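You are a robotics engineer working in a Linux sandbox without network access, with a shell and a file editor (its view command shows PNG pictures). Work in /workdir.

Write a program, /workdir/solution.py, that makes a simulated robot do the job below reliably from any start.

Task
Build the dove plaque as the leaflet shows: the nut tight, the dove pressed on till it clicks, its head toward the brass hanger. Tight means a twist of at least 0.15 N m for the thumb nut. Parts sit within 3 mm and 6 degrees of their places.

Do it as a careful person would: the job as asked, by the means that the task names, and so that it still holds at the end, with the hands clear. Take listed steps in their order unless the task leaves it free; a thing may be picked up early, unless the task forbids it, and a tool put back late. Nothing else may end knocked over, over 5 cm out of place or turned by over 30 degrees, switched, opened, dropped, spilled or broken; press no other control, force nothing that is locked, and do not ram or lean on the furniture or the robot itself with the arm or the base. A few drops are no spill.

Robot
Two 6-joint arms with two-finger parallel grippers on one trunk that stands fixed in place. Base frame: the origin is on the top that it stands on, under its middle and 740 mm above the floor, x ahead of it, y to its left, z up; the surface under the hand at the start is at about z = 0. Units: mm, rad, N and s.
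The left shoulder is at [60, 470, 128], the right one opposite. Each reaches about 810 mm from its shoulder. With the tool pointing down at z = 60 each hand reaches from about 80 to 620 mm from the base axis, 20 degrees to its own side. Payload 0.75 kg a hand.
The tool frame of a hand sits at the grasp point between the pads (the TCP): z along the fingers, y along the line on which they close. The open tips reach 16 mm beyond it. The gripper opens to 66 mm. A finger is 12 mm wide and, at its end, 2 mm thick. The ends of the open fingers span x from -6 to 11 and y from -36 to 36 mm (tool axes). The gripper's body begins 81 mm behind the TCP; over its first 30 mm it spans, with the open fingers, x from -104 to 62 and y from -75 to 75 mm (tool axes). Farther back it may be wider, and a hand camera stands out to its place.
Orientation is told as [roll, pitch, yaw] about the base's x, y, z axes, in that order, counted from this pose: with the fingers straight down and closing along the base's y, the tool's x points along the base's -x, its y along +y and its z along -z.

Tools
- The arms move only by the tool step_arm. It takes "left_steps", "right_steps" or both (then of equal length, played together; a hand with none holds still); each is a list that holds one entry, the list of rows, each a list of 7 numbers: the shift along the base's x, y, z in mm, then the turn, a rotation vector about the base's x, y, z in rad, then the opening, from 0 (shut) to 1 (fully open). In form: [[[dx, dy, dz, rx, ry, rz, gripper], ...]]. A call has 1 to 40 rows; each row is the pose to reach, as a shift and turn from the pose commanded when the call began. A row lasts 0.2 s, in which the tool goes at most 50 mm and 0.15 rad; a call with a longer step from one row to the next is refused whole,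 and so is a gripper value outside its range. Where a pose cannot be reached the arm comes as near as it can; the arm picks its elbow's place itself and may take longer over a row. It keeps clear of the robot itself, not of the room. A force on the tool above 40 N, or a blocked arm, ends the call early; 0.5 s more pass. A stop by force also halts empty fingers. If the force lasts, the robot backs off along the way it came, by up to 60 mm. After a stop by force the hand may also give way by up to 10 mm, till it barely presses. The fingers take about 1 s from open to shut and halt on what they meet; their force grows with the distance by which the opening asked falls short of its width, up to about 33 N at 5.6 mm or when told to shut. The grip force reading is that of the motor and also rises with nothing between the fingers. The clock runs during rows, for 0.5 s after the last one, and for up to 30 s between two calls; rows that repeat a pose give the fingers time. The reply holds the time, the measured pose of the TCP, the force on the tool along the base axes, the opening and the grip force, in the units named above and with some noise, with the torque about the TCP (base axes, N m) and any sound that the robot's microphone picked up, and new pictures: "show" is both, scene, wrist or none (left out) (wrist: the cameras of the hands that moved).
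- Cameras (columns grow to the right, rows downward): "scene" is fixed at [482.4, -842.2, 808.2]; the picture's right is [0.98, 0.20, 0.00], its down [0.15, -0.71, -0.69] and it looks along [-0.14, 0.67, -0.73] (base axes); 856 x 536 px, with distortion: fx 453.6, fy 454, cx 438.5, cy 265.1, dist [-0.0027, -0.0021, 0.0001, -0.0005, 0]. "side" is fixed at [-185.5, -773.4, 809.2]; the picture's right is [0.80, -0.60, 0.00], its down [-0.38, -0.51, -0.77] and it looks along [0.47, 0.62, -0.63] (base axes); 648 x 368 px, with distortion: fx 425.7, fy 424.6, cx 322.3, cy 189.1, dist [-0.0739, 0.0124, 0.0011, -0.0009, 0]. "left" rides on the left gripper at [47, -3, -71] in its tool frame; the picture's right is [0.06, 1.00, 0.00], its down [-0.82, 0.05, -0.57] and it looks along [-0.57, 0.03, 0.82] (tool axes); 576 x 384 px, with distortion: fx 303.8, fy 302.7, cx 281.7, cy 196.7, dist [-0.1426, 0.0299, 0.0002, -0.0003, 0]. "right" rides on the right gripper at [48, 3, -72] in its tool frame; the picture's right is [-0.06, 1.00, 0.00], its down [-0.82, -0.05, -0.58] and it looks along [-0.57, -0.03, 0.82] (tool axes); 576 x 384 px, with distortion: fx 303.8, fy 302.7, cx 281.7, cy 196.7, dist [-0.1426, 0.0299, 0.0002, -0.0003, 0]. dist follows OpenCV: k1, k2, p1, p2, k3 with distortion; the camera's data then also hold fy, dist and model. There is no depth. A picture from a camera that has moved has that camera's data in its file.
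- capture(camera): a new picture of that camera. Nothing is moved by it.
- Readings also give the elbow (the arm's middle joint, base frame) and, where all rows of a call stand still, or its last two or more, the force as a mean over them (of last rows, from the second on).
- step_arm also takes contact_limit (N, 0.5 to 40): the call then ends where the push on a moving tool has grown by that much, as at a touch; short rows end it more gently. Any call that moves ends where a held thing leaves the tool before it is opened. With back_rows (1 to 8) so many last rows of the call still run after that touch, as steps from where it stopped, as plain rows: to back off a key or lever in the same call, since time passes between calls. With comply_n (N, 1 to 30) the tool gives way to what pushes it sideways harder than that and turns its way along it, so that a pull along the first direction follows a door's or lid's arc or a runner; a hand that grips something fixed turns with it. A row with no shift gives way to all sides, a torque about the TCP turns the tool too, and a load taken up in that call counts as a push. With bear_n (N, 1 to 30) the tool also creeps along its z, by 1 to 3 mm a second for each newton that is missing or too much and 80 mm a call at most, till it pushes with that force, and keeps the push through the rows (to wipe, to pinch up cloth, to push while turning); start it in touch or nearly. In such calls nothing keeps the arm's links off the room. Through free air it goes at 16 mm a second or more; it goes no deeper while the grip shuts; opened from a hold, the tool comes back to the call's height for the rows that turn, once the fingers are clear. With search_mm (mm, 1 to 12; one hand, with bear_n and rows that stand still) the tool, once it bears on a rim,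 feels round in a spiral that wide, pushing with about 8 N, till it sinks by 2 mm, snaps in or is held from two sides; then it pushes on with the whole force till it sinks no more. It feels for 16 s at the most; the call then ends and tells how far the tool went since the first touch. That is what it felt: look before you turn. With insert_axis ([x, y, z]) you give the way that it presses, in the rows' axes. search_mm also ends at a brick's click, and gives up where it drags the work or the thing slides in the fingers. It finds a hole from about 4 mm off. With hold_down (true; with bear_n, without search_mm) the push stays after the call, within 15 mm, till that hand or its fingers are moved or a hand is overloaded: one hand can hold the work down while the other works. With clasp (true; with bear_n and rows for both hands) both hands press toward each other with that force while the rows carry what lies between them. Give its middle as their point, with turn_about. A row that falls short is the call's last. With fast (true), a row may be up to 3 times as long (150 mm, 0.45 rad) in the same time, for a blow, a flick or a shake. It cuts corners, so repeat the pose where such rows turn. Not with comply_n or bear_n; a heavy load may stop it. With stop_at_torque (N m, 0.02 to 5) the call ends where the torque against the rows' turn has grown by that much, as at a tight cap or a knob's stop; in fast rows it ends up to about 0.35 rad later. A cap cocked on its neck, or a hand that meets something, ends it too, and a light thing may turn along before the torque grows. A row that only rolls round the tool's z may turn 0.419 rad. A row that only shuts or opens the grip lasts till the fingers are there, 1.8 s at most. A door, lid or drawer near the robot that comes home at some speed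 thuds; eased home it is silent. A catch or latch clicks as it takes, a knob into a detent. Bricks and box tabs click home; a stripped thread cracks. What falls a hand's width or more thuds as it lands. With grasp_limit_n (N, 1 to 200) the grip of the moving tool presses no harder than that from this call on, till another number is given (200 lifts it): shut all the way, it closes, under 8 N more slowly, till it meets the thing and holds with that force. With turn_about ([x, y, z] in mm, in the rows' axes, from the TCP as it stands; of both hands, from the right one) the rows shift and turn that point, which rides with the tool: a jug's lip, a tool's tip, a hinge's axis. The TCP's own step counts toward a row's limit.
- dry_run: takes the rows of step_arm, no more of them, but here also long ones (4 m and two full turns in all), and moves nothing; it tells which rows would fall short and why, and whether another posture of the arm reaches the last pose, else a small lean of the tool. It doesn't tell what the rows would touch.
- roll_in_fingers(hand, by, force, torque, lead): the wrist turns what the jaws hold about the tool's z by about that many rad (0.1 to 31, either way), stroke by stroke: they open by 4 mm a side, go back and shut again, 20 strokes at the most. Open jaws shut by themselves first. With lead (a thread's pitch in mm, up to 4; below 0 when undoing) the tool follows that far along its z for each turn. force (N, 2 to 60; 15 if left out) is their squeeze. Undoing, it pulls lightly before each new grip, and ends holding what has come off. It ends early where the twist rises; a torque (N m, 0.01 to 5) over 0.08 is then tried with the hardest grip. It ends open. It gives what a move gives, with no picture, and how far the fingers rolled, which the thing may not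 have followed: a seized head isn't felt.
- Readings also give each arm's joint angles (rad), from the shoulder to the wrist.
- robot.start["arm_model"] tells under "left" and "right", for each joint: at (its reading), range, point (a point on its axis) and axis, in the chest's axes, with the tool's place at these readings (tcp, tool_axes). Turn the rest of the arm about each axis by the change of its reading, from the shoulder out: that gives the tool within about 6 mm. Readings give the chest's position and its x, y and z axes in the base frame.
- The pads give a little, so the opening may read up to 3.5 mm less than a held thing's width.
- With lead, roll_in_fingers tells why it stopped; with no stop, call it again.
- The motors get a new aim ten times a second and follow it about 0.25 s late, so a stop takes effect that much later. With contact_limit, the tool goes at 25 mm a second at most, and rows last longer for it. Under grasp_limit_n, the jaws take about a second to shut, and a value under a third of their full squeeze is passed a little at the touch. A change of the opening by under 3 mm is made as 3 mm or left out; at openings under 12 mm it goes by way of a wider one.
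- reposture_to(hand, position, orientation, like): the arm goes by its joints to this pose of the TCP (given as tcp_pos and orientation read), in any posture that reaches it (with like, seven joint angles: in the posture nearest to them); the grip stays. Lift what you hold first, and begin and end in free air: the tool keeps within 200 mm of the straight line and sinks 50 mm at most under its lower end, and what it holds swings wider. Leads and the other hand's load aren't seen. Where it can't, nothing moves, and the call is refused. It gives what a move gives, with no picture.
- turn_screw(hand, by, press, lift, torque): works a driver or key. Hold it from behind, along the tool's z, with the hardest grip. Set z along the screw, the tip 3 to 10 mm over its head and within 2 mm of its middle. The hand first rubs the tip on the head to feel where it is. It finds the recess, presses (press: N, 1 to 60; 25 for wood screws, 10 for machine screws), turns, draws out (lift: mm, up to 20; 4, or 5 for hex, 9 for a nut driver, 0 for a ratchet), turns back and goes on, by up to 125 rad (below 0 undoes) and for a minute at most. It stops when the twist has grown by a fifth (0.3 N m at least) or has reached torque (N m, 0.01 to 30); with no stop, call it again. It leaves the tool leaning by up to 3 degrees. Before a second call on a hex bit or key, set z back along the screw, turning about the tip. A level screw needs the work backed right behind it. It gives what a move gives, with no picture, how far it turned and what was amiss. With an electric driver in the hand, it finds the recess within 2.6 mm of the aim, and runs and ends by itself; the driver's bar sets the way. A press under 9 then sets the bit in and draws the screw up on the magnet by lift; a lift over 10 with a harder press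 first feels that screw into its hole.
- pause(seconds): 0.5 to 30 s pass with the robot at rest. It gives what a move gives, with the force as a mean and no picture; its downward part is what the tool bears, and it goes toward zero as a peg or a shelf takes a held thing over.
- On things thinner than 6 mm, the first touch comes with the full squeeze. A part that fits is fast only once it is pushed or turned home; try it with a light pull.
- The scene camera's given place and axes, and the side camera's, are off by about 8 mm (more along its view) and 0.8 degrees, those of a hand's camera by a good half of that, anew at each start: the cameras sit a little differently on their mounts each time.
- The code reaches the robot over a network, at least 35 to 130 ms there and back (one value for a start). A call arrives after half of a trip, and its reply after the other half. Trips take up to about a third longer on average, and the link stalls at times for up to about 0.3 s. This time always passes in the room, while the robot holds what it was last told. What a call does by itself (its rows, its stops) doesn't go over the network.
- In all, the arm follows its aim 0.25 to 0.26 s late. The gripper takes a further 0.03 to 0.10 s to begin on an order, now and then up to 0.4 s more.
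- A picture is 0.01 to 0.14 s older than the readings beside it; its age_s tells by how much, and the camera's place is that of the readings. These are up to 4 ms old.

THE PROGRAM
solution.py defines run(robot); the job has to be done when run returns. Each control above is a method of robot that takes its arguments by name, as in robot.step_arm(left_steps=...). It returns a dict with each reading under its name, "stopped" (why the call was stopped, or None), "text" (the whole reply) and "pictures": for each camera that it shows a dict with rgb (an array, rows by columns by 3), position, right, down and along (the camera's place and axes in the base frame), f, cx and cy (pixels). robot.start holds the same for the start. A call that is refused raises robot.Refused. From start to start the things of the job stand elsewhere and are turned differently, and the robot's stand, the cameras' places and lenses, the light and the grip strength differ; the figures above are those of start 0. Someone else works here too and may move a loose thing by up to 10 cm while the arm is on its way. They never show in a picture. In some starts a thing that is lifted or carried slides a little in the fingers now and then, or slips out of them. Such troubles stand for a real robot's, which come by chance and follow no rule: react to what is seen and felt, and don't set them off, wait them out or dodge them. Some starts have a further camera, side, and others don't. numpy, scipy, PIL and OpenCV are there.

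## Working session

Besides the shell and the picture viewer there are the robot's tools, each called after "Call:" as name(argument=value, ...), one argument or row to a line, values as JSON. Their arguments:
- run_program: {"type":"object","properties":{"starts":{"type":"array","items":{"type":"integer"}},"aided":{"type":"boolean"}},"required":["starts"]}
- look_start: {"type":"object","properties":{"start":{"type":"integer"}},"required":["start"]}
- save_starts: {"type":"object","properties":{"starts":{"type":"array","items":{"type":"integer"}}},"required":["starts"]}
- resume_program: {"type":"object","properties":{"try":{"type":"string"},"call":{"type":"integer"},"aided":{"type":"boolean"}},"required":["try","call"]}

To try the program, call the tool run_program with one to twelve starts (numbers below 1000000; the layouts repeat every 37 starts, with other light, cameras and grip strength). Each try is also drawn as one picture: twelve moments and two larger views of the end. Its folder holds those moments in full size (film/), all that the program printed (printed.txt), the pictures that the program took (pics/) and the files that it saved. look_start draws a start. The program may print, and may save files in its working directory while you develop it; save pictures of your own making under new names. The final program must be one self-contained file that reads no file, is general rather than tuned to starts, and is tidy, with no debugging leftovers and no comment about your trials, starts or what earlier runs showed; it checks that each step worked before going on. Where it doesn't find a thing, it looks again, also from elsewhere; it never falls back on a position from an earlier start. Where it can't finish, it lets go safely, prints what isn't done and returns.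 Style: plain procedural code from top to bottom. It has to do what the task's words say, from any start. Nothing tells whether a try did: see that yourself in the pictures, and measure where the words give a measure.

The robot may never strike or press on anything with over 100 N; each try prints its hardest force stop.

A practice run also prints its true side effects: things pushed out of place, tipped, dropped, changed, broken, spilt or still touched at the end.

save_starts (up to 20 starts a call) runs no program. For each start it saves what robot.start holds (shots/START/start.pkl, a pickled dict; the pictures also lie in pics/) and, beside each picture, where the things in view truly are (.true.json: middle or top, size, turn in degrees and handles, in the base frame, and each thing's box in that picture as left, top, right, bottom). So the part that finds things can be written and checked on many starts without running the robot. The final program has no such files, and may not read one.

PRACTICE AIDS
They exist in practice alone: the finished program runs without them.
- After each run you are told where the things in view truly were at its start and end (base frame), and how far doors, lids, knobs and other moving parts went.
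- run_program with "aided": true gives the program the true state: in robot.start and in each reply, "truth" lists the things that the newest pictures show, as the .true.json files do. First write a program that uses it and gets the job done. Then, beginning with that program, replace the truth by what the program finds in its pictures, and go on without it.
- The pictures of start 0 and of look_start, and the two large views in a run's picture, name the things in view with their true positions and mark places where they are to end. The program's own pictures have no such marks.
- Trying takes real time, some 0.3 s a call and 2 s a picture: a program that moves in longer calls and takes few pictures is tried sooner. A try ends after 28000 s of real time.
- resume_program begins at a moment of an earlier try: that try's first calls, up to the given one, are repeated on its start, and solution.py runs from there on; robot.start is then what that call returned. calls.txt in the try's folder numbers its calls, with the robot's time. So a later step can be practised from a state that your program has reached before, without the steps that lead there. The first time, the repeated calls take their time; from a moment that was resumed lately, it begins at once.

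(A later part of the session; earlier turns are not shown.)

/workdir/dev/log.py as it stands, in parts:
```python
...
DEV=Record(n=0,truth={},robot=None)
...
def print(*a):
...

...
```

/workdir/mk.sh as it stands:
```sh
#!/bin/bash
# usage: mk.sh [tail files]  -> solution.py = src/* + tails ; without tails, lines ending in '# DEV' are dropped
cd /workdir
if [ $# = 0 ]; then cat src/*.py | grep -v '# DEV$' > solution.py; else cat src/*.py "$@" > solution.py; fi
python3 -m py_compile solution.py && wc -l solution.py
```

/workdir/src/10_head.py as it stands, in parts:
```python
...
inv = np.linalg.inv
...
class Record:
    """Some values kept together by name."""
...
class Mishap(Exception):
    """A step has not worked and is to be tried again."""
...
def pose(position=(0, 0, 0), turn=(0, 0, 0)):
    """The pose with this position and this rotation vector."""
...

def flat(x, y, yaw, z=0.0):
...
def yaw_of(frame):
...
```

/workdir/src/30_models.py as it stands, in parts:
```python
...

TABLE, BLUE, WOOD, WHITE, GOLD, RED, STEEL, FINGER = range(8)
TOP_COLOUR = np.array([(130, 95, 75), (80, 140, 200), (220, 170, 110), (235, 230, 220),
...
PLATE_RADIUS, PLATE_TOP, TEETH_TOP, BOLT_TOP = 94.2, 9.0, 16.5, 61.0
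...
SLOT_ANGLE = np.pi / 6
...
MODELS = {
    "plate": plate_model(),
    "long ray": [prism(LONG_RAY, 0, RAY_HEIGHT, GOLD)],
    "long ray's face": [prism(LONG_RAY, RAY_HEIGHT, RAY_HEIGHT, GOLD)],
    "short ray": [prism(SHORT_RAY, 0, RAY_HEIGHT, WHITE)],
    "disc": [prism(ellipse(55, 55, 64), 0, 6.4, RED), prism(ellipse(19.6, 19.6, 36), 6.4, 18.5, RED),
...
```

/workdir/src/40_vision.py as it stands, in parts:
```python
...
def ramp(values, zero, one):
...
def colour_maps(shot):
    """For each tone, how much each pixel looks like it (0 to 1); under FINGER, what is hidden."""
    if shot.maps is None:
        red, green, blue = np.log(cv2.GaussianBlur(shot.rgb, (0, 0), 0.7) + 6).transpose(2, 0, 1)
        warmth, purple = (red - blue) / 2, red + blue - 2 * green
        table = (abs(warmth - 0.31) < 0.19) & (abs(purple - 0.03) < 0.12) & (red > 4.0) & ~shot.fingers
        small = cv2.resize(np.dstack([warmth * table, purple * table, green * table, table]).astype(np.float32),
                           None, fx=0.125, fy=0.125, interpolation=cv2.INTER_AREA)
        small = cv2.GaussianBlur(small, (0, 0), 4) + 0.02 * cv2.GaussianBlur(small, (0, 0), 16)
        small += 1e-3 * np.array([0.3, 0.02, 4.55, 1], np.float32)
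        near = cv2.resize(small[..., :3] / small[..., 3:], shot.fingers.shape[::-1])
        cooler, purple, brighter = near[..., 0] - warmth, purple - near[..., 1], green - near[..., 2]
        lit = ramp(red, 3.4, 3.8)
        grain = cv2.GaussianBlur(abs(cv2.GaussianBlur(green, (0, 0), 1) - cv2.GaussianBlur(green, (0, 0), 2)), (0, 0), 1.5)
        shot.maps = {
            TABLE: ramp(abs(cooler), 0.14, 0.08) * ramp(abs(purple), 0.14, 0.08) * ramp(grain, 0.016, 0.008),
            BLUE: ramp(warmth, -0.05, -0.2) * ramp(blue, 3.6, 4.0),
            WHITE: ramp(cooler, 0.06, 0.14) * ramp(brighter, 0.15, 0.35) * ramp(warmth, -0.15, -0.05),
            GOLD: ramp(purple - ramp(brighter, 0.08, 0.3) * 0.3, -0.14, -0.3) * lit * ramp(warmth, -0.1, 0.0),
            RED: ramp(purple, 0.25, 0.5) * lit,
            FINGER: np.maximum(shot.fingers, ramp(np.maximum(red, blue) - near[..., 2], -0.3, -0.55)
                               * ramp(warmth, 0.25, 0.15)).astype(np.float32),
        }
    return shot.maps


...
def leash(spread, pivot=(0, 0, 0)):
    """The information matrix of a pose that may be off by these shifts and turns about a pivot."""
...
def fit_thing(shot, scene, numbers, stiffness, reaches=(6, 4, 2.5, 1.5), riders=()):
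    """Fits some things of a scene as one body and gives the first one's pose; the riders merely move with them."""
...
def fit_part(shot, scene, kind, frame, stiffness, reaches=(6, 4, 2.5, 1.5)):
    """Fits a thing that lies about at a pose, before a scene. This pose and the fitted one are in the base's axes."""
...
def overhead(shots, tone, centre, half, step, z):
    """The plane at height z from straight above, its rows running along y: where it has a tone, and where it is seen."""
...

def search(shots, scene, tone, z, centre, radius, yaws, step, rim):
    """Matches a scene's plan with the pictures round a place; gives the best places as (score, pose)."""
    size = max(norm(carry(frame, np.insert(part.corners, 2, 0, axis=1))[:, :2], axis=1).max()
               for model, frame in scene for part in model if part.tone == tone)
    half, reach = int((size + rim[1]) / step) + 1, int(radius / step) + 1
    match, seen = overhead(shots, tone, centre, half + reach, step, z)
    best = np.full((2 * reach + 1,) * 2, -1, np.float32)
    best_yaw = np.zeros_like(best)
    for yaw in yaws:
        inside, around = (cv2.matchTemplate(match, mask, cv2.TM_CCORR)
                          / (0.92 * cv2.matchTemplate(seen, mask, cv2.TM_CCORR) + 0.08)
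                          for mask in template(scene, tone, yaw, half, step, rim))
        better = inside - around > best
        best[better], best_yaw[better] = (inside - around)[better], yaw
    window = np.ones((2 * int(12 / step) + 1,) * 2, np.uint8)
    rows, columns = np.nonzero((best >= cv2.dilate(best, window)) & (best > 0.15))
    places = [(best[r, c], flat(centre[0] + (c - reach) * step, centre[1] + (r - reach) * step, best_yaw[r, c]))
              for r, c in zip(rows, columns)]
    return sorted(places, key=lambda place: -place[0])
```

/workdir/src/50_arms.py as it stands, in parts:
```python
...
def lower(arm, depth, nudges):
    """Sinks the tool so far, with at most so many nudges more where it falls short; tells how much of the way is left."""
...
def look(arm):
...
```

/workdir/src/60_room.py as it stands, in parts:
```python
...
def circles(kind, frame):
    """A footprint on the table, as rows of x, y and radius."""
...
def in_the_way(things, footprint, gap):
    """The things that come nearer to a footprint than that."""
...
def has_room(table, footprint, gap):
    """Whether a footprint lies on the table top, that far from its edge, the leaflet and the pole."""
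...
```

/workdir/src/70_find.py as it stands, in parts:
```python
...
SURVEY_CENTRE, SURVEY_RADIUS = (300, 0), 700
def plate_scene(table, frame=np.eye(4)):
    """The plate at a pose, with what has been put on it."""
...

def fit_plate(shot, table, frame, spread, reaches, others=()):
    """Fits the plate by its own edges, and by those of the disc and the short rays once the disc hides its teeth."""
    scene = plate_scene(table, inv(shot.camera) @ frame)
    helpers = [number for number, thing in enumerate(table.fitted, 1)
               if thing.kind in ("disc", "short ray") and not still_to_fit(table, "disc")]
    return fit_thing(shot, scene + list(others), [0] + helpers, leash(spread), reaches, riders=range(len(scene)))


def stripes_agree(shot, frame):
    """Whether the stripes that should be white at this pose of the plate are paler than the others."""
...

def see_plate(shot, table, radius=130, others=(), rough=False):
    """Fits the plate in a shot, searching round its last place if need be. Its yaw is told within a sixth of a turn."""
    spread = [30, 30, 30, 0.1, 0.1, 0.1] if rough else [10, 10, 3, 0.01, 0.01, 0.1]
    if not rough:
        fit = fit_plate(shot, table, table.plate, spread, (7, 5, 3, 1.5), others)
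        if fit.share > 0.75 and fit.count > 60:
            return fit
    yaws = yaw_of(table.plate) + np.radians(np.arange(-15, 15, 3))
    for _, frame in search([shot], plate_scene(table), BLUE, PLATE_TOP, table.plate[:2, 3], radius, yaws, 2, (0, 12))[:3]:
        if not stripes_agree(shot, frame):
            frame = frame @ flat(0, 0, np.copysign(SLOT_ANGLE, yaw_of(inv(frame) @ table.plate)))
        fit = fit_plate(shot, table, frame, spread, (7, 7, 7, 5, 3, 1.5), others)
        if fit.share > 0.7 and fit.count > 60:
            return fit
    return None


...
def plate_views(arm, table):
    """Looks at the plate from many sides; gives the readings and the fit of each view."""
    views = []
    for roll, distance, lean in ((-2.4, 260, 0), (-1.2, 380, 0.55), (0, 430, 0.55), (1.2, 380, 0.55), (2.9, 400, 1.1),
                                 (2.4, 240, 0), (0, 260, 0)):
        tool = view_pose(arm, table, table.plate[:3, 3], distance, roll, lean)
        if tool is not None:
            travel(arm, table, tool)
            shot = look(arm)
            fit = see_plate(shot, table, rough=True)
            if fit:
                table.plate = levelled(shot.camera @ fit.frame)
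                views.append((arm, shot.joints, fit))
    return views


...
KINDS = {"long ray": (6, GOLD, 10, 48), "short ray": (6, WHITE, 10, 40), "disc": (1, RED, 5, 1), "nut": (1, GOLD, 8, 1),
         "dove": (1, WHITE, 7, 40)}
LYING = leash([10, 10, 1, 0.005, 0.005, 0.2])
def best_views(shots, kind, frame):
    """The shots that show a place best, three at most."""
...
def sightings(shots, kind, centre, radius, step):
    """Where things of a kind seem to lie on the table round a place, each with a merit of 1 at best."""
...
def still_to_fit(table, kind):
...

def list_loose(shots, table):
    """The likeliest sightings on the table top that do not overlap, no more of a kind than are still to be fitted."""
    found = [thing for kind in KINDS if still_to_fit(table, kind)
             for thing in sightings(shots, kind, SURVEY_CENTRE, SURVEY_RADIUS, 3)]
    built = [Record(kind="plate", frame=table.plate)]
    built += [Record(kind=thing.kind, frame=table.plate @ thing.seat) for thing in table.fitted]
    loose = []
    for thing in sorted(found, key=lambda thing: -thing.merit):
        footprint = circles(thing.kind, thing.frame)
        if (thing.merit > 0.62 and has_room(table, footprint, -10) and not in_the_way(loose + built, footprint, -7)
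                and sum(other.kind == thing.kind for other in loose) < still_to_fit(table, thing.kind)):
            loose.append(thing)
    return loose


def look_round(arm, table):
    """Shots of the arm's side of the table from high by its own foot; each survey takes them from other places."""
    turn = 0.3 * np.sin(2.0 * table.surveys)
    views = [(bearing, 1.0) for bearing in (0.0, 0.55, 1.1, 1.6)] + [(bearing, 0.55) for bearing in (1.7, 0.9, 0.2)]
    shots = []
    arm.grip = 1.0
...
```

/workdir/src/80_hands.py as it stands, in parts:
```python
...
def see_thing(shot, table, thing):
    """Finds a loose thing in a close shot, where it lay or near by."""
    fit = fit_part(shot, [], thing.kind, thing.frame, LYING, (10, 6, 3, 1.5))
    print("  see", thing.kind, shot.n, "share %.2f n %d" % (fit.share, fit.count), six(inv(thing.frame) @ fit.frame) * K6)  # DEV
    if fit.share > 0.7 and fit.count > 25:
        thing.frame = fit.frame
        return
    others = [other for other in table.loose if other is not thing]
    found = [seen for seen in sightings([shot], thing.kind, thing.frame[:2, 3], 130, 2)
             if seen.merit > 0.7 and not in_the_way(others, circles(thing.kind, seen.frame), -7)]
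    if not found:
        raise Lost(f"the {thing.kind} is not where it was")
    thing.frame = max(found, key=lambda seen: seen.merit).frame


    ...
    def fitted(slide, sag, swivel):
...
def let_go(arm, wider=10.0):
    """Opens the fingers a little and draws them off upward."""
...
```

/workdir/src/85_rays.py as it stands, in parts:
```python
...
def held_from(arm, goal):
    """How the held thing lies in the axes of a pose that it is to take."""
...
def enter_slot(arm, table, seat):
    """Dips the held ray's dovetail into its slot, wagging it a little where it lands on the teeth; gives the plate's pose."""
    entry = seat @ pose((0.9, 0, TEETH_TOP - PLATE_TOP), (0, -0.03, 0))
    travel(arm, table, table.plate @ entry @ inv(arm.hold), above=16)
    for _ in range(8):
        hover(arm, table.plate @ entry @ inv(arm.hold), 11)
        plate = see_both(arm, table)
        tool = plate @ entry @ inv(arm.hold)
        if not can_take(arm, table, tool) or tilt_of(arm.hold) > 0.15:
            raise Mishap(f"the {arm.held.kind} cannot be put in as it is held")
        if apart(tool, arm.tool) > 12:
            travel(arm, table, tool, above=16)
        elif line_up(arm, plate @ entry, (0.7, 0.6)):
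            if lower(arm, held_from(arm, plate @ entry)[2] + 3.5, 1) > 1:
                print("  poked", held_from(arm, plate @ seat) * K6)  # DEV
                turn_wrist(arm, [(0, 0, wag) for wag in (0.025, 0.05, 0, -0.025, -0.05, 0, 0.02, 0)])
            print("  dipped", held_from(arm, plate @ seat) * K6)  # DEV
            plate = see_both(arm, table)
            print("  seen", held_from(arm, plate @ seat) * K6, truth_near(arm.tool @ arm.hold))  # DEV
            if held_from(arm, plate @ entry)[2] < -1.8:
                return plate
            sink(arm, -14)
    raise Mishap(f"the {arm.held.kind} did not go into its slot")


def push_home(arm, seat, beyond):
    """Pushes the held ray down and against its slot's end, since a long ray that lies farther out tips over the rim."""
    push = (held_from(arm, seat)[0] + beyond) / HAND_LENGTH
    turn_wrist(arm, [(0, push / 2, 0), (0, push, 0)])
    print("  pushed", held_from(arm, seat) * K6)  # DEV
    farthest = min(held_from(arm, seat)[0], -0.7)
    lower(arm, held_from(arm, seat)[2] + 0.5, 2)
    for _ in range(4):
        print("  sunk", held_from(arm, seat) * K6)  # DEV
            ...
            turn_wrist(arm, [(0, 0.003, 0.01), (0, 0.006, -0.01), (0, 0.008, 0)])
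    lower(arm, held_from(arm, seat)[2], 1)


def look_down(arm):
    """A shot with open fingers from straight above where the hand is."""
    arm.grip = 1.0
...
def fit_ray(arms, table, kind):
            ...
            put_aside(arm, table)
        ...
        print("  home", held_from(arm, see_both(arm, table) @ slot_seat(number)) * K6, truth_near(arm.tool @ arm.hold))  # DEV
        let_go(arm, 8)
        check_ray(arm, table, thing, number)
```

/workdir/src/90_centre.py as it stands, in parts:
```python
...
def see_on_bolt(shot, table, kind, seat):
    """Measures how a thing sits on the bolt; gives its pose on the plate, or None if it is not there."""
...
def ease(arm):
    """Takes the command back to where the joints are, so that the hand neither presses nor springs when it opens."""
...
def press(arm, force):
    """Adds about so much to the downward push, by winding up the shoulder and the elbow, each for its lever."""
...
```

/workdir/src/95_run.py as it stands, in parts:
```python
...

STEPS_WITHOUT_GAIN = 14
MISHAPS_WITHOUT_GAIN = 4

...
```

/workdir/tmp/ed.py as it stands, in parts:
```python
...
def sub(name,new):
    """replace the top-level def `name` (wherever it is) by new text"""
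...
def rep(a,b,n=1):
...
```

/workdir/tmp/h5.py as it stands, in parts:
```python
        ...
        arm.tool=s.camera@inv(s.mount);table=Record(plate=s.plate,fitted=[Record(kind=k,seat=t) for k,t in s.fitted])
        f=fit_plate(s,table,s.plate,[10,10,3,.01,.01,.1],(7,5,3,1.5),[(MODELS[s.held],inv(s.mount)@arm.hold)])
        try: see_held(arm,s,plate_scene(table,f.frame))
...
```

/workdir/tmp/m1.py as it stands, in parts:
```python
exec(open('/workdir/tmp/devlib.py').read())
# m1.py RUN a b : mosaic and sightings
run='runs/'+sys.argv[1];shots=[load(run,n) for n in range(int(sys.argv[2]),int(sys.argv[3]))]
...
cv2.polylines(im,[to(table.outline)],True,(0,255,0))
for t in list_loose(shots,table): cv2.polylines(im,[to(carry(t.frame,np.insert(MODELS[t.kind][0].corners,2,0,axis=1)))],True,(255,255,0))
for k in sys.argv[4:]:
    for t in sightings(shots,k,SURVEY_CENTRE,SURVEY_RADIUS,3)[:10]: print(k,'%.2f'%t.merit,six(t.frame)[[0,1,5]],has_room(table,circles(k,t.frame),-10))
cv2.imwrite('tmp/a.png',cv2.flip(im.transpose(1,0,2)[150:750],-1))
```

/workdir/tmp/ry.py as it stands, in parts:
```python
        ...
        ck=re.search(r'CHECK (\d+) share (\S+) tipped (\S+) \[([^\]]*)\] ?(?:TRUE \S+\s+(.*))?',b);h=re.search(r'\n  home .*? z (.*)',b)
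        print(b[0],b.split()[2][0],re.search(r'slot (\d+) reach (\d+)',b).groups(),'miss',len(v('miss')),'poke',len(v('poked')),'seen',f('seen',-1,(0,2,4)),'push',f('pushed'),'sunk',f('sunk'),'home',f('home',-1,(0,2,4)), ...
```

View /workdir/tmp/a.png

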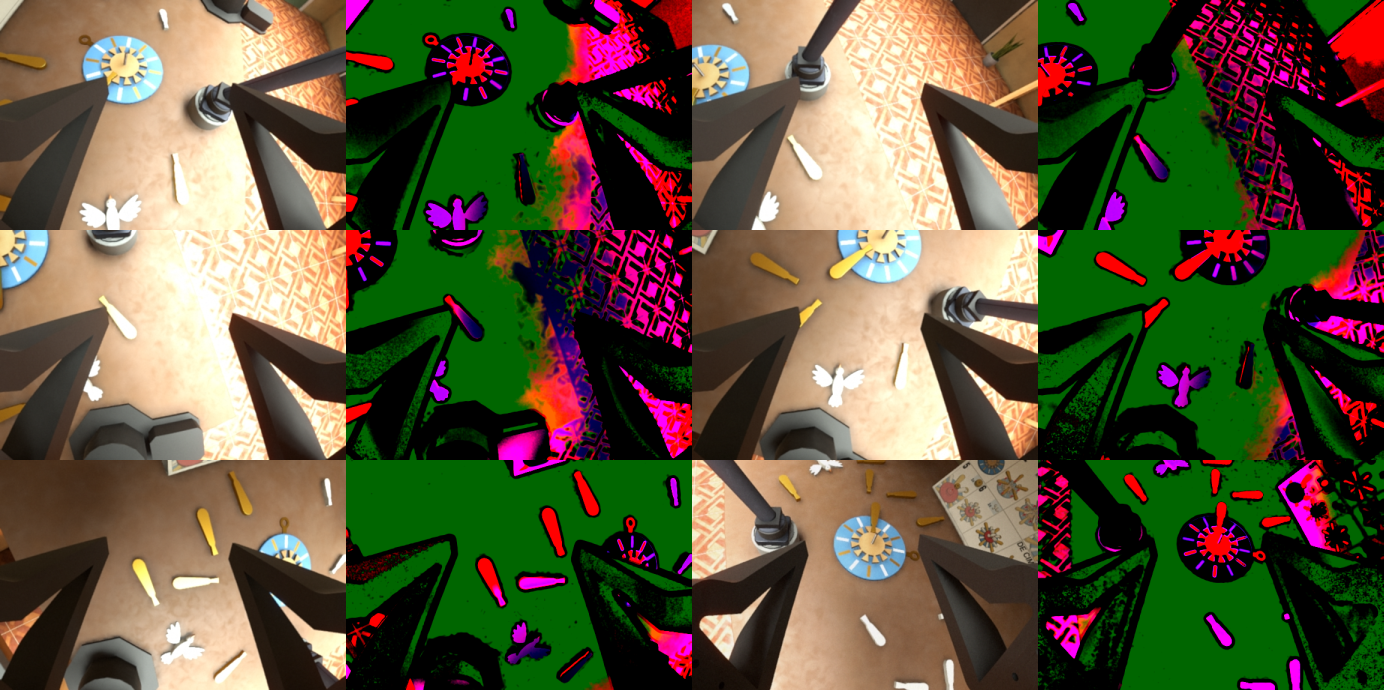

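```bash
cd /workdir && cat > /tmp/e.py <<'E'
exec(open('tmp/ed.py').read())
rep('TABLE, BLUE, WOOD, WHITE, GOLD, RED, STEEL, FINGER = range(8)','TABLE, BLUE, WOOD, WHITE, GOLD, RED, STEEL, FINGER, NOT_TABLE = range(9)')
rep('''        shot.maps = {
            TABLE: ramp(abs(cooler), 0.14, 0.08) * ramp(abs(purple), 0.14, 0.08) * ramp(grain, 0.016, 0.008),
''','''        brown = ramp(abs(cooler), 0.14, 0.08) * ramp(abs(purple), 0.14, 0.08)
        shot.maps = {
            TABLE: brown * ramp(grain, 0.016, 0.008),
            NOT_TABLE: 1 - brown * ramp(brighter, 0.25, 0.12),
''')
rep('''def search(shots, scene, tone, z, centre, radius, yaws, step, rim):
    """Matches a scene's plan with the pictures round a place; gives the best places as (score, pose)."""''',
'''def search(shots, scene, tone, z, centre, radius, yaws, step, rim, by_colour=True):
    """Matches a scene's plan with the pictures round a place, by its tone or as anything but bare table.

    Gives the best places as (score, pose).
    """''')
rep('match, seen = overhead(shots, tone, centre, half + reach, step, z)','match, seen = overhead(shots, tone if by_colour else NOT_TABLE, centre, half + reach, step, z)')
sub('sightings','''def sightings(shots, kind, centre, radius, step, by_colour):
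    """Where things of a kind seem to lie on the table round a place, each with a merit of 1 at best."""
    count, tone, z, turns = KINDS[kind]
    yaws = np.arange(turns) * 2 * np.pi / turns
    places = search(shots, [(MODELS[kind], np.eye(4))], tone, z, centre, radius, yaws, step, (3, 12), by_colour)
    found = []
    for score, frame in places[:3 * count + 5 if by_colour else 40]:
        fits = [fit_part(shot, [], kind, frame, LYING) for shot in best_views(shots, kind, frame)]
        found.append(Record(kind=kind, frame=max(fits, key=lambda fit: fit.count).frame,
                            merit=(score + np.mean([fit.share for fit in fits])) / 2))
    return found
''')
sub('list_loose','''def list_loose(shots, table):
    """The likeliest sightings on the table top that do not overlap, no more of a kind than are still to be fitted."""
    built = [Record(kind="plate", frame=table.plate)]
    built += [Record(kind=thing.kind, frame=table.plate @ thing.seat) for thing in table.fitted]
    found, loose = [], []

    def is_missing(kind):
        return sum(thing.kind == kind for thing in loose) < still_to_fit(table, kind)

    for by_colour in (True, False):
        found += [thing for kind in KINDS if is_missing(kind)
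                  for thing in sightings(shots, kind, SURVEY_CENTRE, SURVEY_RADIUS, 3, by_colour)]
        loose.clear()
        for thing in sorted(found, key=lambda thing: -thing.merit):
            footprint = circles(thing.kind, thing.frame)
            if (thing.merit > 0.62 and is_missing(thing.kind) and has_room(table, footprint, -10)
                    and not in_the_way(loose + built, footprint, -7)):
                loose.append(thing)
    return loose
''')
rep('''    found = [seen for seen in sightings([shot], thing.kind, thing.frame[:2, 3], 130, 2)
''','''    found = [seen for by_colour in (True, False)
             for seen in sightings([shot], thing.kind, thing.frame[:2, 3], 130, 2, by_colour)
''')
sub('see_plate','''def see_plate(shot, table, others=(), rough=False):
    """Fits the plate in a shot, searching round its last place if need be. Its yaw is told within a sixth of a turn."""
    spread = [30, 30, 30, 0.1, 0.1, 0.1] if rough else [10, 10, 3, 0.01, 0.01, 0.1]

    def fits():
        if not rough:
            yield fit_plate(shot, table, table.plate, spread, (7, 5, 3, 1.5), others)
        yaws = yaw_of(table.plate) + np.radians(np.arange(-15, 15, 3))
        for _, frame in search([shot], plate_scene(table), BLUE, PLATE_TOP, table.plate[:2, 3], 130, yaws, 2, (0, 12))[:3]:
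            if not stripes_agree(shot, frame):
                frame = frame @ flat(0, 0, np.copysign(SLOT_ANGLE, yaw_of(inv(frame) @ table.plate)))
            yield fit_plate(shot, table, frame, spread, (7, 7, 7, 5, 3, 1.5), others)

    passable = []
    for fit in fits():
        if fit.count > 60 and fit.share > (0.7 if rough else 0.55):
            passable.append(fit)
            if fit.share > 0.75:
                break
    return max(passable, key=lambda fit: fit.share, default=None)
''')
sub('fit_plate','''def fit_plate(shot, table, frame, spread, reaches, others=()):
    """Fits the plate by its own edges and, once the disc hides its teeth, by those of the plainer things on it."""
    scene = plate_scene(table, inv(shot.camera) @ frame)
    helpers = [number for number, thing in enumerate(table.fitted, 1) if thing.kind != "long ray" and len(table.fitted) > 12]
    return fit_thing(shot, scene + list(others), [0] + helpers, leash(spread), reaches, riders=range(len(scene)))
''')
rep('''    shot = look(arm)
    seen = see_on_bolt(shot, table, "nut", nut.seat)
    if seen is None:
        raise Mishap("the nut was not made out on the bolt")
    nut.seat = seen
''','''    shot = look(arm)
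    for thing in (nut, table.fitted[-2]):
        seen = see_on_bolt(shot, table, thing.kind, thing.seat)
        if seen is None:
            raise Mishap(f"the {thing.kind} was not made out on the bolt")
        thing.seat = pose((0, 0, seen[2, 3])) if thing is nut else seen
''')
rep('STEPS_WITHOUT_GAIN = 14','STEPS_WITHOUT_GAIN = 20');rep('MISHAPS_WITHOUT_GAIN = 4','MISHAPS_WITHOUT_GAIN = 6')
rep('(0.9, 0, TEETH_TOP - PLATE_TOP), (0, -0.03, 0))','(0.9, 0, TEETH_TOP - PLATE_TOP), (0, -0.005, 0))')
rep('''    lower(arm, held_from(arm, seat)[2], 1)


def look_down''','''    lower(arm, held_from(arm, seat)[2], 1)
    press(arm, 2 * beyond)


def look_down''')
rep('''        let_go(arm, 8)
''','''        if arm.robot.calls % 2: ease(arm); print("  eased")  # DEV
        let_go(arm, 8)
''')
E
python3 /tmp/e.py; sed -i "s/SURVEY_RADIUS,3)\[:10\]/SURVEY_RADIUS,3,False)/; s/    for t in sightings(\(.*\)): print/    for t in sorted(sightings(\1),key=lambda t:-t.merit)[:8]: print/" tmp/m1.py; time python3 tmp/m1.py 025_start3 46 60 'long ray' nut dove disc 'short ray'; sed -i "s/'BAD' if/'E' if 'eased' in b else '','BAD' if/" tmp/ry.py; ./mk.sh dev/log.py
```

```text
long ray 0.95 [206.27 333.42   0.24] True
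long ray 0.95 [232.47 187.68   1.45] True
long ray 0.92 [291.04 184.15   0.18] True
long ray 0.91 [474.51 112.08  -2.85] True
long ray 0.79 [ 34.71 138.93   2.15] True
long ray 0.72 [-342.59  456.09   -1.5 ] False
long ray 0.69 [1007.39  500.56   -2.03] False
long ray 0.67 [-396.15  617.19   -0.26] False
nut 0.95 [ 443.82 -442.8    -0.  ] True
nut 0.69 [ 74.26 333.88  -0.01] True
nut 0.66 [296.01 355.96  -0.  ] True
nut 0.66 [887.76 387.58   0.  ] False
nut 0.65 [382.37 200.1    0.  ] True
nut 0.65 [242.35 273.15  -0.  ] True
nut 0.65 [981.5  139.65  -0.  ] False
nut 0.62 [-18.05 215.39  -0.  ] True
dove 0.87 [ 93.48 302.23  -1.02] True
dove 0.47 [-349.53  607.36   -1.47] False
dove 0.46 [1000.86  101.57    0.43] False
dove 0.46 [-308.61  640.05   -0.44] False
dove 0.46 [972.38 469.52  -0.78] False
dove 0.46 [-235.05  594.8    -3.1 ] False
dove 0.45 [913.01 556.86  -0.85] False
dove 0.43 [-344.78  284.26   -1.73] False
disc 0.86 [ 654.11 -417.22   -0.  ] True
disc 0.50 [935.07 530.43   0.  ] False
disc 0.48 [-344.09  594.92   -0.01] False
disc 0.46 [1018.13  122.41   -0.  ] False
disc 0.43 [-341.58  561.41   -0.  ] False
disc 0.41 [849.77 485.85   0.  ] False
disc 0.38 [1010.29  165.82    0.  ] False
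disc 0.37 [913.2  350.48   0.  ] False
short ray 0.94 [ 240.7  -328.65   -0.25] True
short ray 0.92 [ 368.6  -369.39    1.45] True
short ray 0.90 [ 377.55 -518.51    2.4 ] True
short ray 0.88 [ 377.27 -193.83    0.04] True
short ray 0.86 [ 182.8  -184.46   -1.  ] True
short ray 0.79 [205.85 333.4    0.24] True
short ray 0.77 [232.58 187.47   1.46] True
short ray 0.75 [ 177.46 -382.71   -1.62] True
1921 solution.py
real	0m14.300s
user	0m14.411s
sys	0m0.355s
```

```bash
cd /workdir && cat > /tmp/e.py <<'E'
exec(open('tmp/ed.py').read())
rep('''        for thing in sorted(found, key=lambda thing: -thing.merit):''','''        for thing in sorted(found, key=lambda thing: -thing.merit - 0.1 * (thing.kind == "long ray")):''')
rep('''    """The likeliest sightings on the table top that do not overlap, no more of a kind than are still to be fitted."""''','''    """The likeliest sightings on the table top that do not overlap, no more of a kind than are still to be fitted.

    Long rays have the first claim, since part of one looks much like a short ray.
    """''')
E
python3 /tmp/e.py; ./mk.sh dev/log.py; du -sh runs; df -h . | tail -1
```

```text
1924 solution.py
2.1G	runs
/dev/vda        252G  3.7G   78G   5% /
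```

Call:
run_program(
  starts=[2,3,4,5,6,12,17,21],
  aided=true,
)

```text
start 2: the program ran to its end; ended at 1124 s after 629 calls; force stops 0; side effects: none; picture: runs/026_start2/film.png
truly, at the start (base frame, mm): back plate middle [348.0, -37.0, 31.0], turned -77.0 degrees; long ray middle [113.0, 28.0, 6.0], turned 133.0 degrees; long ray middle [196.0, 230.0, 6.0], turned -79.0 degrees; long ray middle [270.0, 400.0, 6.0], turned 151.0 degrees; long ray middle [299.0, 147.0, 6.0], turned -175.0 degrees; long ray middle [339.0, 221.0, 6.0], turned 18.0 degrees; long ray middle [372.0, 300.0, 6.0], turned 23.0 degrees; short ray middle [182.0, -69.0, 6.0], turned 146.0 degrees; short ray middle [338.0, -471.0, 6.0], turned -83.0 degrees; short ray middle [372.0, -216.0, 6.0], turned 18.0 degrees; short ray middle [301.0, -384.0, 6.0], turned 141.0 degrees; short ray middle [514.0, -163.0, 6.0], turned 125.0 degrees; short ray middle [493.0, -262.0, 6.0], turned -177.0 degrees; clamp disc middle [466.0, -459.0, 9.0], turned -103.0 degrees; thumb nut middle [274.0, -221.0, 6.0], turned -33.0 degrees; wooden dove middle [54.0, 299.0, 9.0], turned -126.0 degrees
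truly, at the end (base frame, mm): back plate middle [241.0, -2.0, 31.0], turned -102.0 degrees; long ray middle [105.0, -136.0, 11.0], turned -125.0 degrees; long ray middle [285.0, -56.0, 15.0], turned -42.0 degrees; long ray middle [200.0, -83.0, 15.0], turned -103.0 degrees; long ray middle [155.0, 61.0, 15.0], turned 138.0 degrees; long ray middle [302.0, 31.0, 15.0], turned 20.0 degrees; long ray middle [242.0, 239.0, 6.0], turned 85.0 degrees; short ray middle [174.0, -195.0, 6.0], turned -156.0 degrees; short ray middle [338.0, -471.0, 6.0], turned -83.0 degrees; short ray middle [372.0, -216.0, 6.0], turned 18.0 degrees; short ray middle [301.0, -384.0, 6.0], turned 141.0 degrees; short ray middle [514.0, -163.0, 6.0], turned 125.0 degrees; short ray middle [493.0, -262.0, 6.0], turned -177.0 degrees; clamp disc middle [466.0, -459.0, 9.0], turned -103.0 degrees; thumb nut middle [274.0, -221.0, 6.0], turned -33.0 degrees; wooden dove middle [54.0, 299.0, 9.0], turned -126.0 degrees

start 3: the program ran to its end; ended at 1646 s after 1068 calls; force stops 5, the hardest at 40 N; side effects: none; picture: runs/026_start3/film.png
truly, at the start (base frame, mm): back plate middle [371.0, -60.0, 31.0], turned -76.0 degrees; long ray middle [346.0, 133.0, 6.0], turned 5.0 degrees; long ray middle [126.0, 149.0, 6.0], turned -27.0 degrees; long ray middle [431.0, 95.0, 6.0], turned -164.0 degrees; long ray middle [163.0, -53.0, 6.0], turned -107.0 degrees; long ray middle [353.0, 192.0, 6.0], turned 10.0 degrees; long ray middle [300.0, 282.0, 6.0], turned -1.0 degrees; short ray middle [210.0, -216.0, 6.0], turned -58.0 degrees; short ray middle [421.0, -196.0, 6.0], turned 2.0 degrees; short ray middle [354.0, -498.0, 6.0], turned 137.0 degrees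; short ray middle [181.0, -421.0, 6.0], turned -94.0 degrees; short ray middle [282.0, -341.0, 6.0], turned -15.0 degrees; short ray middle [379.0, -336.0, 6.0], turned 83.0 degrees; clamp disc middle [661.0, -425.0, 9.0], turned 24.0 degrees; thumb nut middle [448.0, -448.0, 6.0], turned 8.0 degrees; wooden dove middle [103.0, 303.0, 9.0], turned -149.0 degrees
truly, at the end (base frame, mm): back plate middle [254.0, -2.0, 31.0], turned -102.0 degrees; long ray middle [250.0, 88.0, 15.0], turned 79.0 degrees; long ray middle [279.0, -57.0, 19.0], turned -75.0 degrees; long ray middle [214.0, -82.0, 15.0], turned -102.0 degrees; long ray middle [150.0, -24.0, 15.0], turned -162.0 degrees; long ray middle [316.0, 30.0, 15.0], turned 18.0 degrees; long ray middle [168.0, 62.0, 15.0], turned 138.0 degrees; short ray middle [210.0, -216.0, 6.0], turned -58.0 degrees; short ray middle [421.0, -196.0, 6.0], turned 2.0 degrees; short ray middle [354.0, -498.0, 6.0], turned 137.0 degrees; short ray middle [181.0, -421.0, 6.0], turned -94.0 degrees; short ray middle [282.0, -341.0, 6.0], turned -15.0 degrees; short ray middle [379.0, -336.0, 6.0], turned 83.0 degrees; clamp disc middle [661.0, -425.0, 9.0], turned 24.0 degrees; thumb nut middle [448.0, -448.0, 6.0], turned 8.0 degrees; wooden dove middle [103.0, 303.0, 9.0], turned -149.0 degrees

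start 4: the program ran to its end; ended at 1543 s after 969 calls; force stops 0; side effects: none; picture: runs/026_start4/film.png
truly, at the start (base frame, mm): back plate middle [389.0, -55.0, 31.0], turned -100.0 degrees; long ray middle [308.0, 365.0, 6.0], turned -38.0 degrees; long ray middle [244.0, 132.0, 6.0], turned -46.0 degrees; long ray middle [147.0, 231.0, 6.0], turned -65.0 degrees; long ray middle [630.0, 184.0, 6.0], turned -100.0 degrees; long ray middle [419.0, 178.0, 6.0], turned -30.0 degrees; long ray middle [466.0, 268.0, 6.0], turned -30.0 degrees; short ray middle [247.0, -256.0, 6.0], turned -69.0 degrees; short ray middle [176.0, -61.0, 6.0], turned -17.0 degrees; short ray middle [121.0, -255.0, 6.0], turned -22.0 degrees; short ray middle [383.0, -255.0, 6.0], turned 123.0 degrees; short ray middle [464.0, -436.0, 6.0], turned -91.0 degrees; short ray middle [307.0, -173.0, 6.0], turned 171.0 degrees; clamp disc middle [366.0, -405.0, 9.0], turned -168.0 degrees; thumb nut middle [454.0, -295.0, 6.0], turned -161.0 degrees; wooden dove middle [495.0, 380.0, 9.0], turned -98.0 degrees
truly, at the end (base frame, mm): back plate middle [287.0, 11.0, 31.0], turned -102.0 degrees; long ray middle [248.0, -71.0, 15.0], turned -102.0 degrees; long ray middle [184.0, -12.0, 17.0], turned -162.0 degrees; long ray middle [348.0, 43.0, 15.0], turned 18.0 degrees; long ray middle [331.0, -43.0, 15.0], turned -42.0 degrees; long ray middle [200.0, 73.0, 15.0], turned 139.0 degrees; long ray middle [282.0, 101.0, 15.0], turned 79.0 degrees; short ray middle [247.0, -256.0, 6.0], turned -69.0 degrees; short ray middle [116.0, -178.0, 6.0], turned -57.0 degrees; short ray middle [121.0, -255.0, 6.0], turned -22.0 degrees; short ray middle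 [383.0, -255.0, 6.0], turned 123.0 degrees; short ray middle [464.0, -436.0, 6.0], turned -91.0 degrees; short ray middle [307.0, -173.0, 6.0], turned 171.0 degrees; clamp disc middle [366.0, -405.0, 9.0], turned -168.0 degrees; thumb nut middle [454.0, -295.0, 6.0], turned -161.0 degrees; wooden dove middle [495.0, 380.0, 9.0], turned -98.0 degrees

start 5: the program ran to its end; ended at 1782 s after 1074 calls; force stops 0; side effects: none; picture: runs/026_start5/film.png
truly, at the start (base frame, mm): back plate middle [279.0, 46.0, 31.0], turned -124.0 degrees; long ray middle [351.0, 505.0, 6.0], turned -14.0 degrees; long ray middle [195.0, 298.0, 6.0], turned 178.0 degrees; long ray middle [304.0, 389.0, 6.0], turned -41.0 degrees; long ray middle [421.0, 161.0, 6.0], turned -33.0 degrees; long ray middle [309.0, 210.0, 6.0], turned 0.0 degrees; long ray middle [359.0, 278.0, 6.0], turned -35.0 degrees; short ray middle [95.0, 101.0, 6.0], turned -45.0 degrees; short ray middle [246.0, -108.0, 6.0], turned -12.0 degrees; short ray middle [184.0, -184.0, 6.0], turned 25.0 degrees; short ray middle [84.0, -45.0, 6.0], turned 104.0 degrees; short ray middle [43.0, -214.0, 6.0], turned -29.0 degrees; short ray middle [162.0, -255.0, 6.0], turned -24.0 degrees; clamp disc middle [-52.0, -299.0, 9.0], turned 115.0 degrees; thumb nut middle [162.0, -61.0, 6.0], turned 105.0 degrees; wooden dove middle [664.0, 364.0, 9.0], turned -81.0 degrees
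truly, at the end (base frame, mm): back plate middle [239.0, -5.0, 31.0], turned -96.0 degrees; long ray middle [296.0, 35.0, 15.0], turned 26.0 degrees; long ray middle [209.0, -90.0, 15.0], turned -95.0 degrees; long ray middle [137.0, -38.0, 15.0], turned -157.0 degrees; long ray middle [288.0, -54.0, 15.0], turned -36.0 degrees; long ray middle [226.0, 84.0, 15.0], turned 84.0 degrees; long ray middle [147.0, 49.0, 15.0], turned 143.0 degrees; short ray middle [258.0, 56.0, 15.0], turned 56.0 degrees; short ray middle [146.0, 3.0, 15.0], turned 177.0 degrees; short ray middle [247.0, -68.0, 15.0], turned -66.0 degrees; short ray middle [289.0, -10.0, 15.0], turned -6.0 degrees; short ray middle [187.0, 62.0, 15.0], turned 114.0 degrees; short ray middle [176.0, -61.0, 15.0], turned -125.0 degrees; clamp disc middle [217.0, -3.0, 30.0], turned 52.0 degrees; thumb nut middle [217.0, -3.0, 44.0], turned 59.0 degrees; wooden dove middle [215.0, -2.0, 62.0], turned -96.0 degrees

start 6: the program ran to its end; ended at 1568 s after 962 calls; force stops 0; side effects: none; picture: runs/026_start6/film.png
truly, at the start (base frame, mm): back plate middle [387.0, -11.0, 31.0], turned 73.0 degrees; long ray middle [472.0, 206.0, 6.0], turned -94.0 degrees; long ray middle [272.0, 163.0, 6.0], turned 16.0 degrees; long ray middle [322.0, 366.0, 6.0], turned -166.0 degrees; long ray middle [318.0, 242.0, 6.0], turned -171.0 degrees; long ray middle [418.0, 194.0, 6.0], turned 100.0 degrees; long ray middle [549.0, 234.0, 6.0], turned 104.0 degrees; short ray middle [582.0, -349.0, 6.0], turned -87.0 degrees; short ray middle [237.0, -461.0, 6.0], turned -36.0 degrees; short ray middle [196.0, -253.0, 6.0], turned 68.0 degrees; short ray middle [332.0, -385.0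, 6.0], turned -52.0 degrees; short ray middle [396.0, -202.0, 6.0], turned 62.0 degrees; short ray middle [460.0, -299.0, 6.0], turned 14.0 degrees; clamp disc middle [567.0, -535.0, 9.0], turned -142.0 degrees; thumb nut middle [189.0, -116.0, 6.0], turned 170.0 degrees; wooden dove middle [502.0, 426.0, 9.0], turned 70.0 degrees
truly, at the end (base frame, mm): back plate middle [195.0, -18.0, 31.0], turned 79.0 degrees; long ray middle [151.0, 35.0, 15.0], turned 139.0 degrees; long ray middle [232.0, 64.0, 15.0], turned 81.0 degrees; long ray middle [134.0, -52.0, 15.0], turned -159.0 degrees; long ray middle [200.0, -108.0, 15.0], turned -101.0 degrees; long ray middle [300.0, 6.0, 15.0], turned 19.0 degrees; long ray middle [283.0, -79.0, 15.0], turned -40.0 degrees; short ray middle [287.0, -35.0, 15.0], turned -11.0 degrees; short ray middle [264.0, 32.0, 15.0], turned 49.0 degrees; short ray middle [194.0, 46.0, 15.0], turned 108.0 degrees; short ray middle [240.0, -90.0, 15.0], turned -71.0 degrees; short ray middle [146.0, -9.0, 15.0], turned 169.0 degrees; short ray middle [170.0, -76.0, 15.0], turned -130.0 degrees; clamp disc middle [217.0, -23.0, 30.0], turned -69.0 degrees; thumb nut middle [217.0, -22.0, 44.0], turned 102.0 degrees; wooden dove middle [219.0, -23.0, 62.0], turned 79.0 degrees

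start 12: the program ran to its end; ended at 1326 s after 799 calls; force stops 1, the hardest at 40 N; side effects: none; picture: runs/026_start12/film.png
truly, at the start (base frame, mm): back plate middle [347.0, -29.0, 31.0], turned -120.0 degrees; long ray middle [146.0, 212.0, 6.0], turned -70.0 degrees; long ray middle [250.0, 245.0, 6.0], turned 55.0 degrees; long ray middle [265.0, 404.0, 6.0], turned -121.0 degrees; long ray middle [361.0, 135.0, 6.0], turned -18.0 degrees; long ray middle [371.0, 199.0, 6.0], turned -16.0 degrees; long ray middle [434.0, 239.0, 6.0], turned -10.0 degrees; short ray middle [208.0, -237.0, 6.0], turned 80.0 degrees; short ray middle [84.0, -246.0, 6.0], turned 52.0 degrees; short ray middle [228.0, -324.0, 6.0], turned 14.0 degrees; short ray middle [116.0, -11.0, 6.0], turned -64.0 degrees; short ray middle [410.0, -305.0, 6.0], turned -71.0 degrees; short ray middle [342.0, -212.0, 6.0], turned -170.0 degrees; clamp disc middle [438.0, -507.0, 9.0], turned 106.0 degrees; thumb nut middle [170.0, -548.0, 6.0], turned -12.0 degrees; wooden dove middle [492.0, 339.0, 9.0], turned -146.0 degrees
truly, at the end (base frame, mm): back plate middle [243.0, -2.0, 31.0], turned -92.0 degrees; long ray middle [147.0, 44.0, 15.0], turned 148.0 degrees; long ray middle [299.0, 39.0, 15.0], turned 28.0 degrees; long ray middle [225.0, 86.0, 15.0], turned 88.0 degrees; long ray middle [296.0, -47.0, 15.0], turned -32.0 degrees; long ray middle [219.0, -89.0, 15.0], turned -92.0 degrees; long ray middle [144.0, -41.0, 15.0], turned -154.0 degrees; short ray middle [188.0, 62.0, 15.0], turned 118.0 degrees; short ray middle [150.0, 1.0, 15.0], turned 178.0 degrees; short ray middle [293.0, -4.0, 15.0], turned -2.0 degrees; short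 ray middle [259.0, 59.0, 15.0], turned 58.0 degrees; short ray middle [184.0, -62.0, 15.0], turned -122.0 degrees; short ray middle [255.0, -64.0, 15.0], turned -62.0 degrees; clamp disc middle [222.0, -1.0, 30.0], turned -169.0 degrees; thumb nut middle [222.0, -1.0, 44.0], turned 40.0 degrees; wooden dove middle [219.0, -1.0, 62.0], turned -92.0 degrees

start 17: the program ran to its end; ended at 1336 s after 851 calls; force stops 0; side effects: none; picture: runs/026_start17/film.png
truly, at the start (base frame, mm): back plate middle [412.0, -1.0, 31.0], turned -99.0 degrees; long ray middle [280.0, 191.0, 6.0], turned 30.0 degrees; long ray middle [364.0, 283.0, 6.0], turned -8.0 degrees; long ray middle [220.0, 318.0, 6.0], turned 56.0 degrees; long ray middle [539.0, 144.0, 6.0], turned 18.0 degrees; long ray middle [401.0, 173.0, 6.0], turned -10.0 degrees; long ray middle [566.0, 233.0, 6.0], turned -1.0 degrees; short ray middle [359.0, -203.0, 6.0], turned 66.0 degrees; short ray middle [483.0, -151.0, 6.0], turned -164.0 degrees; short ray middle [227.0, -208.0, 6.0], turned 108.0 degrees; short ray middle [208.0, -451.0, 6.0], turned 82.0 degrees; short ray middle [197.0, 18.0, 6.0], turned 60.0 degrees; short ray middle [527.0, -533.0, 6.0], turned 18.0 degrees; clamp disc middle [329.0, -361.0, 9.0], turned -168.0 degrees; thumb nut middle [475.0, -256.0, 6.0], turned -46.0 degrees; wooden dove middle [541.0, 408.0, 9.0], turned -58.0 degrees
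truly, at the end (base frame, mm): back plate middle [241.0, 49.0, 31.0], turned -93.0 degrees; long ray middle [296.0, -6.0, 15.0], turned -40.0 degrees; long ray middle [202.0, -58.0, 13.0], turned -81.0 degrees; long ray middle [139.0, 11.0, 16.0], turned -154.0 degrees; long ray middle [231.0, 142.0, 15.0], turned 59.0 degrees; long ray middle [304.0, 88.0, 15.0], turned 19.0 degrees; long ray middle [140.0, 105.0, 15.0], turned 143.0 degrees; short ray middle [359.0, -203.0, 6.0], turned 66.0 degrees; short ray middle [483.0, -151.0, 6.0], turned -164.0 degrees; short ray middle [227.0, -208.0, 6.0], turned 108.0 degrees; short ray middle [208.0, -451.0, 6.0], turned 82.0 degrees; short ray middle [114.0, -179.0, 6.0], turned -56.0 degrees; short ray middle [527.0, -533.0, 6.0], turned 18.0 degrees; clamp disc middle [329.0, -361.0, 9.0], turned -168.0 degrees; thumb nut middle [475.0, -256.0, 6.0], turned -46.0 degrees; wooden dove middle [541.0, 408.0, 9.0], turned -58.0 degrees

start 21: the program ran to its end; ended at 1351 s after 815 calls; force stops 1, the hardest at 40 N; side effects: none; picture: runs/026_start21/film.png
truly, at the start (base frame, mm): back plate middle [370.0, -193.0, 31.0], turned -3.0 degrees; long ray middle [222.0, 10.0, 6.0], turned 82.0 degrees; long ray middle [379.0, 5.0, 6.0], turned -38.0 degrees; long ray middle [236.0, 119.0, 6.0], turned -169.0 degrees; long ray middle [376.0, 136.0, 6.0], turned 33.0 degrees; long ray middle [515.0, 26.0, 6.0], turned -92.0 degrees; long ray middle [174.0, 252.0, 6.0], turned -34.0 degrees; short ray middle [361.0, -392.0, 6.0], turned 21.0 degrees; short ray middle [174.0, -114.0, 6.0], turned -80.0 degrees; short ray middle [197.0, -192.0, 6.0], turned -2.0 degrees; short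 ray middle [195.0, -260.0, 6.0], turned -135.0 degrees; short ray middle [454.0, -561.0, 6.0], turned -150.0 degrees; short ray middle [159.0, -374.0, 6.0], turned 86.0 degrees; clamp disc middle [265.0, -562.0, 9.0], turned 150.0 degrees; thumb nut middle [285.0, -353.0, 6.0], turned -147.0 degrees; wooden dove middle [459.0, 288.0, 9.0], turned -100.0 degrees
truly, at the end (base frame, mm): back plate middle [207.0, 27.0, 31.0], turned 17.0 degrees; long ray middle [130.0, -21.0, 15.0], turned -161.0 degrees; long ray middle [297.0, 33.0, 15.0], turned 19.0 degrees; long ray middle [277.0, -54.0, 15.0], turned -43.0 degrees; long ray middle [193.0, -79.0, 15.0], turned -104.0 degrees; long ray middle [233.0, 91.0, 15.0], turned 77.0 degrees; long ray middle [149.0, 65.0, 15.0], turned 137.0 degrees; short ray middle [234.0, -63.0, 15.0], turned -73.0 degrees; short ray middle [283.0, -11.0, 15.0], turned -13.0 degrees; short ray middle [144.0, 22.0, 15.0], turned 167.0 degrees; short ray middle [165.0, -46.0, 15.0], turned -133.0 degrees; short ray middle [192.0, 74.0, 15.0], turned 107.0 degrees; short ray middle [263.0, 57.0, 15.0], turned 46.0 degrees; clamp disc middle [213.0, 5.0, 30.0], turned -116.0 degrees; thumb nut middle [214.0, 6.0, 44.0], turned -108.0 degrees; wooden dove middle [214.0, 3.0, 62.0], turned 17.0 degrees
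```

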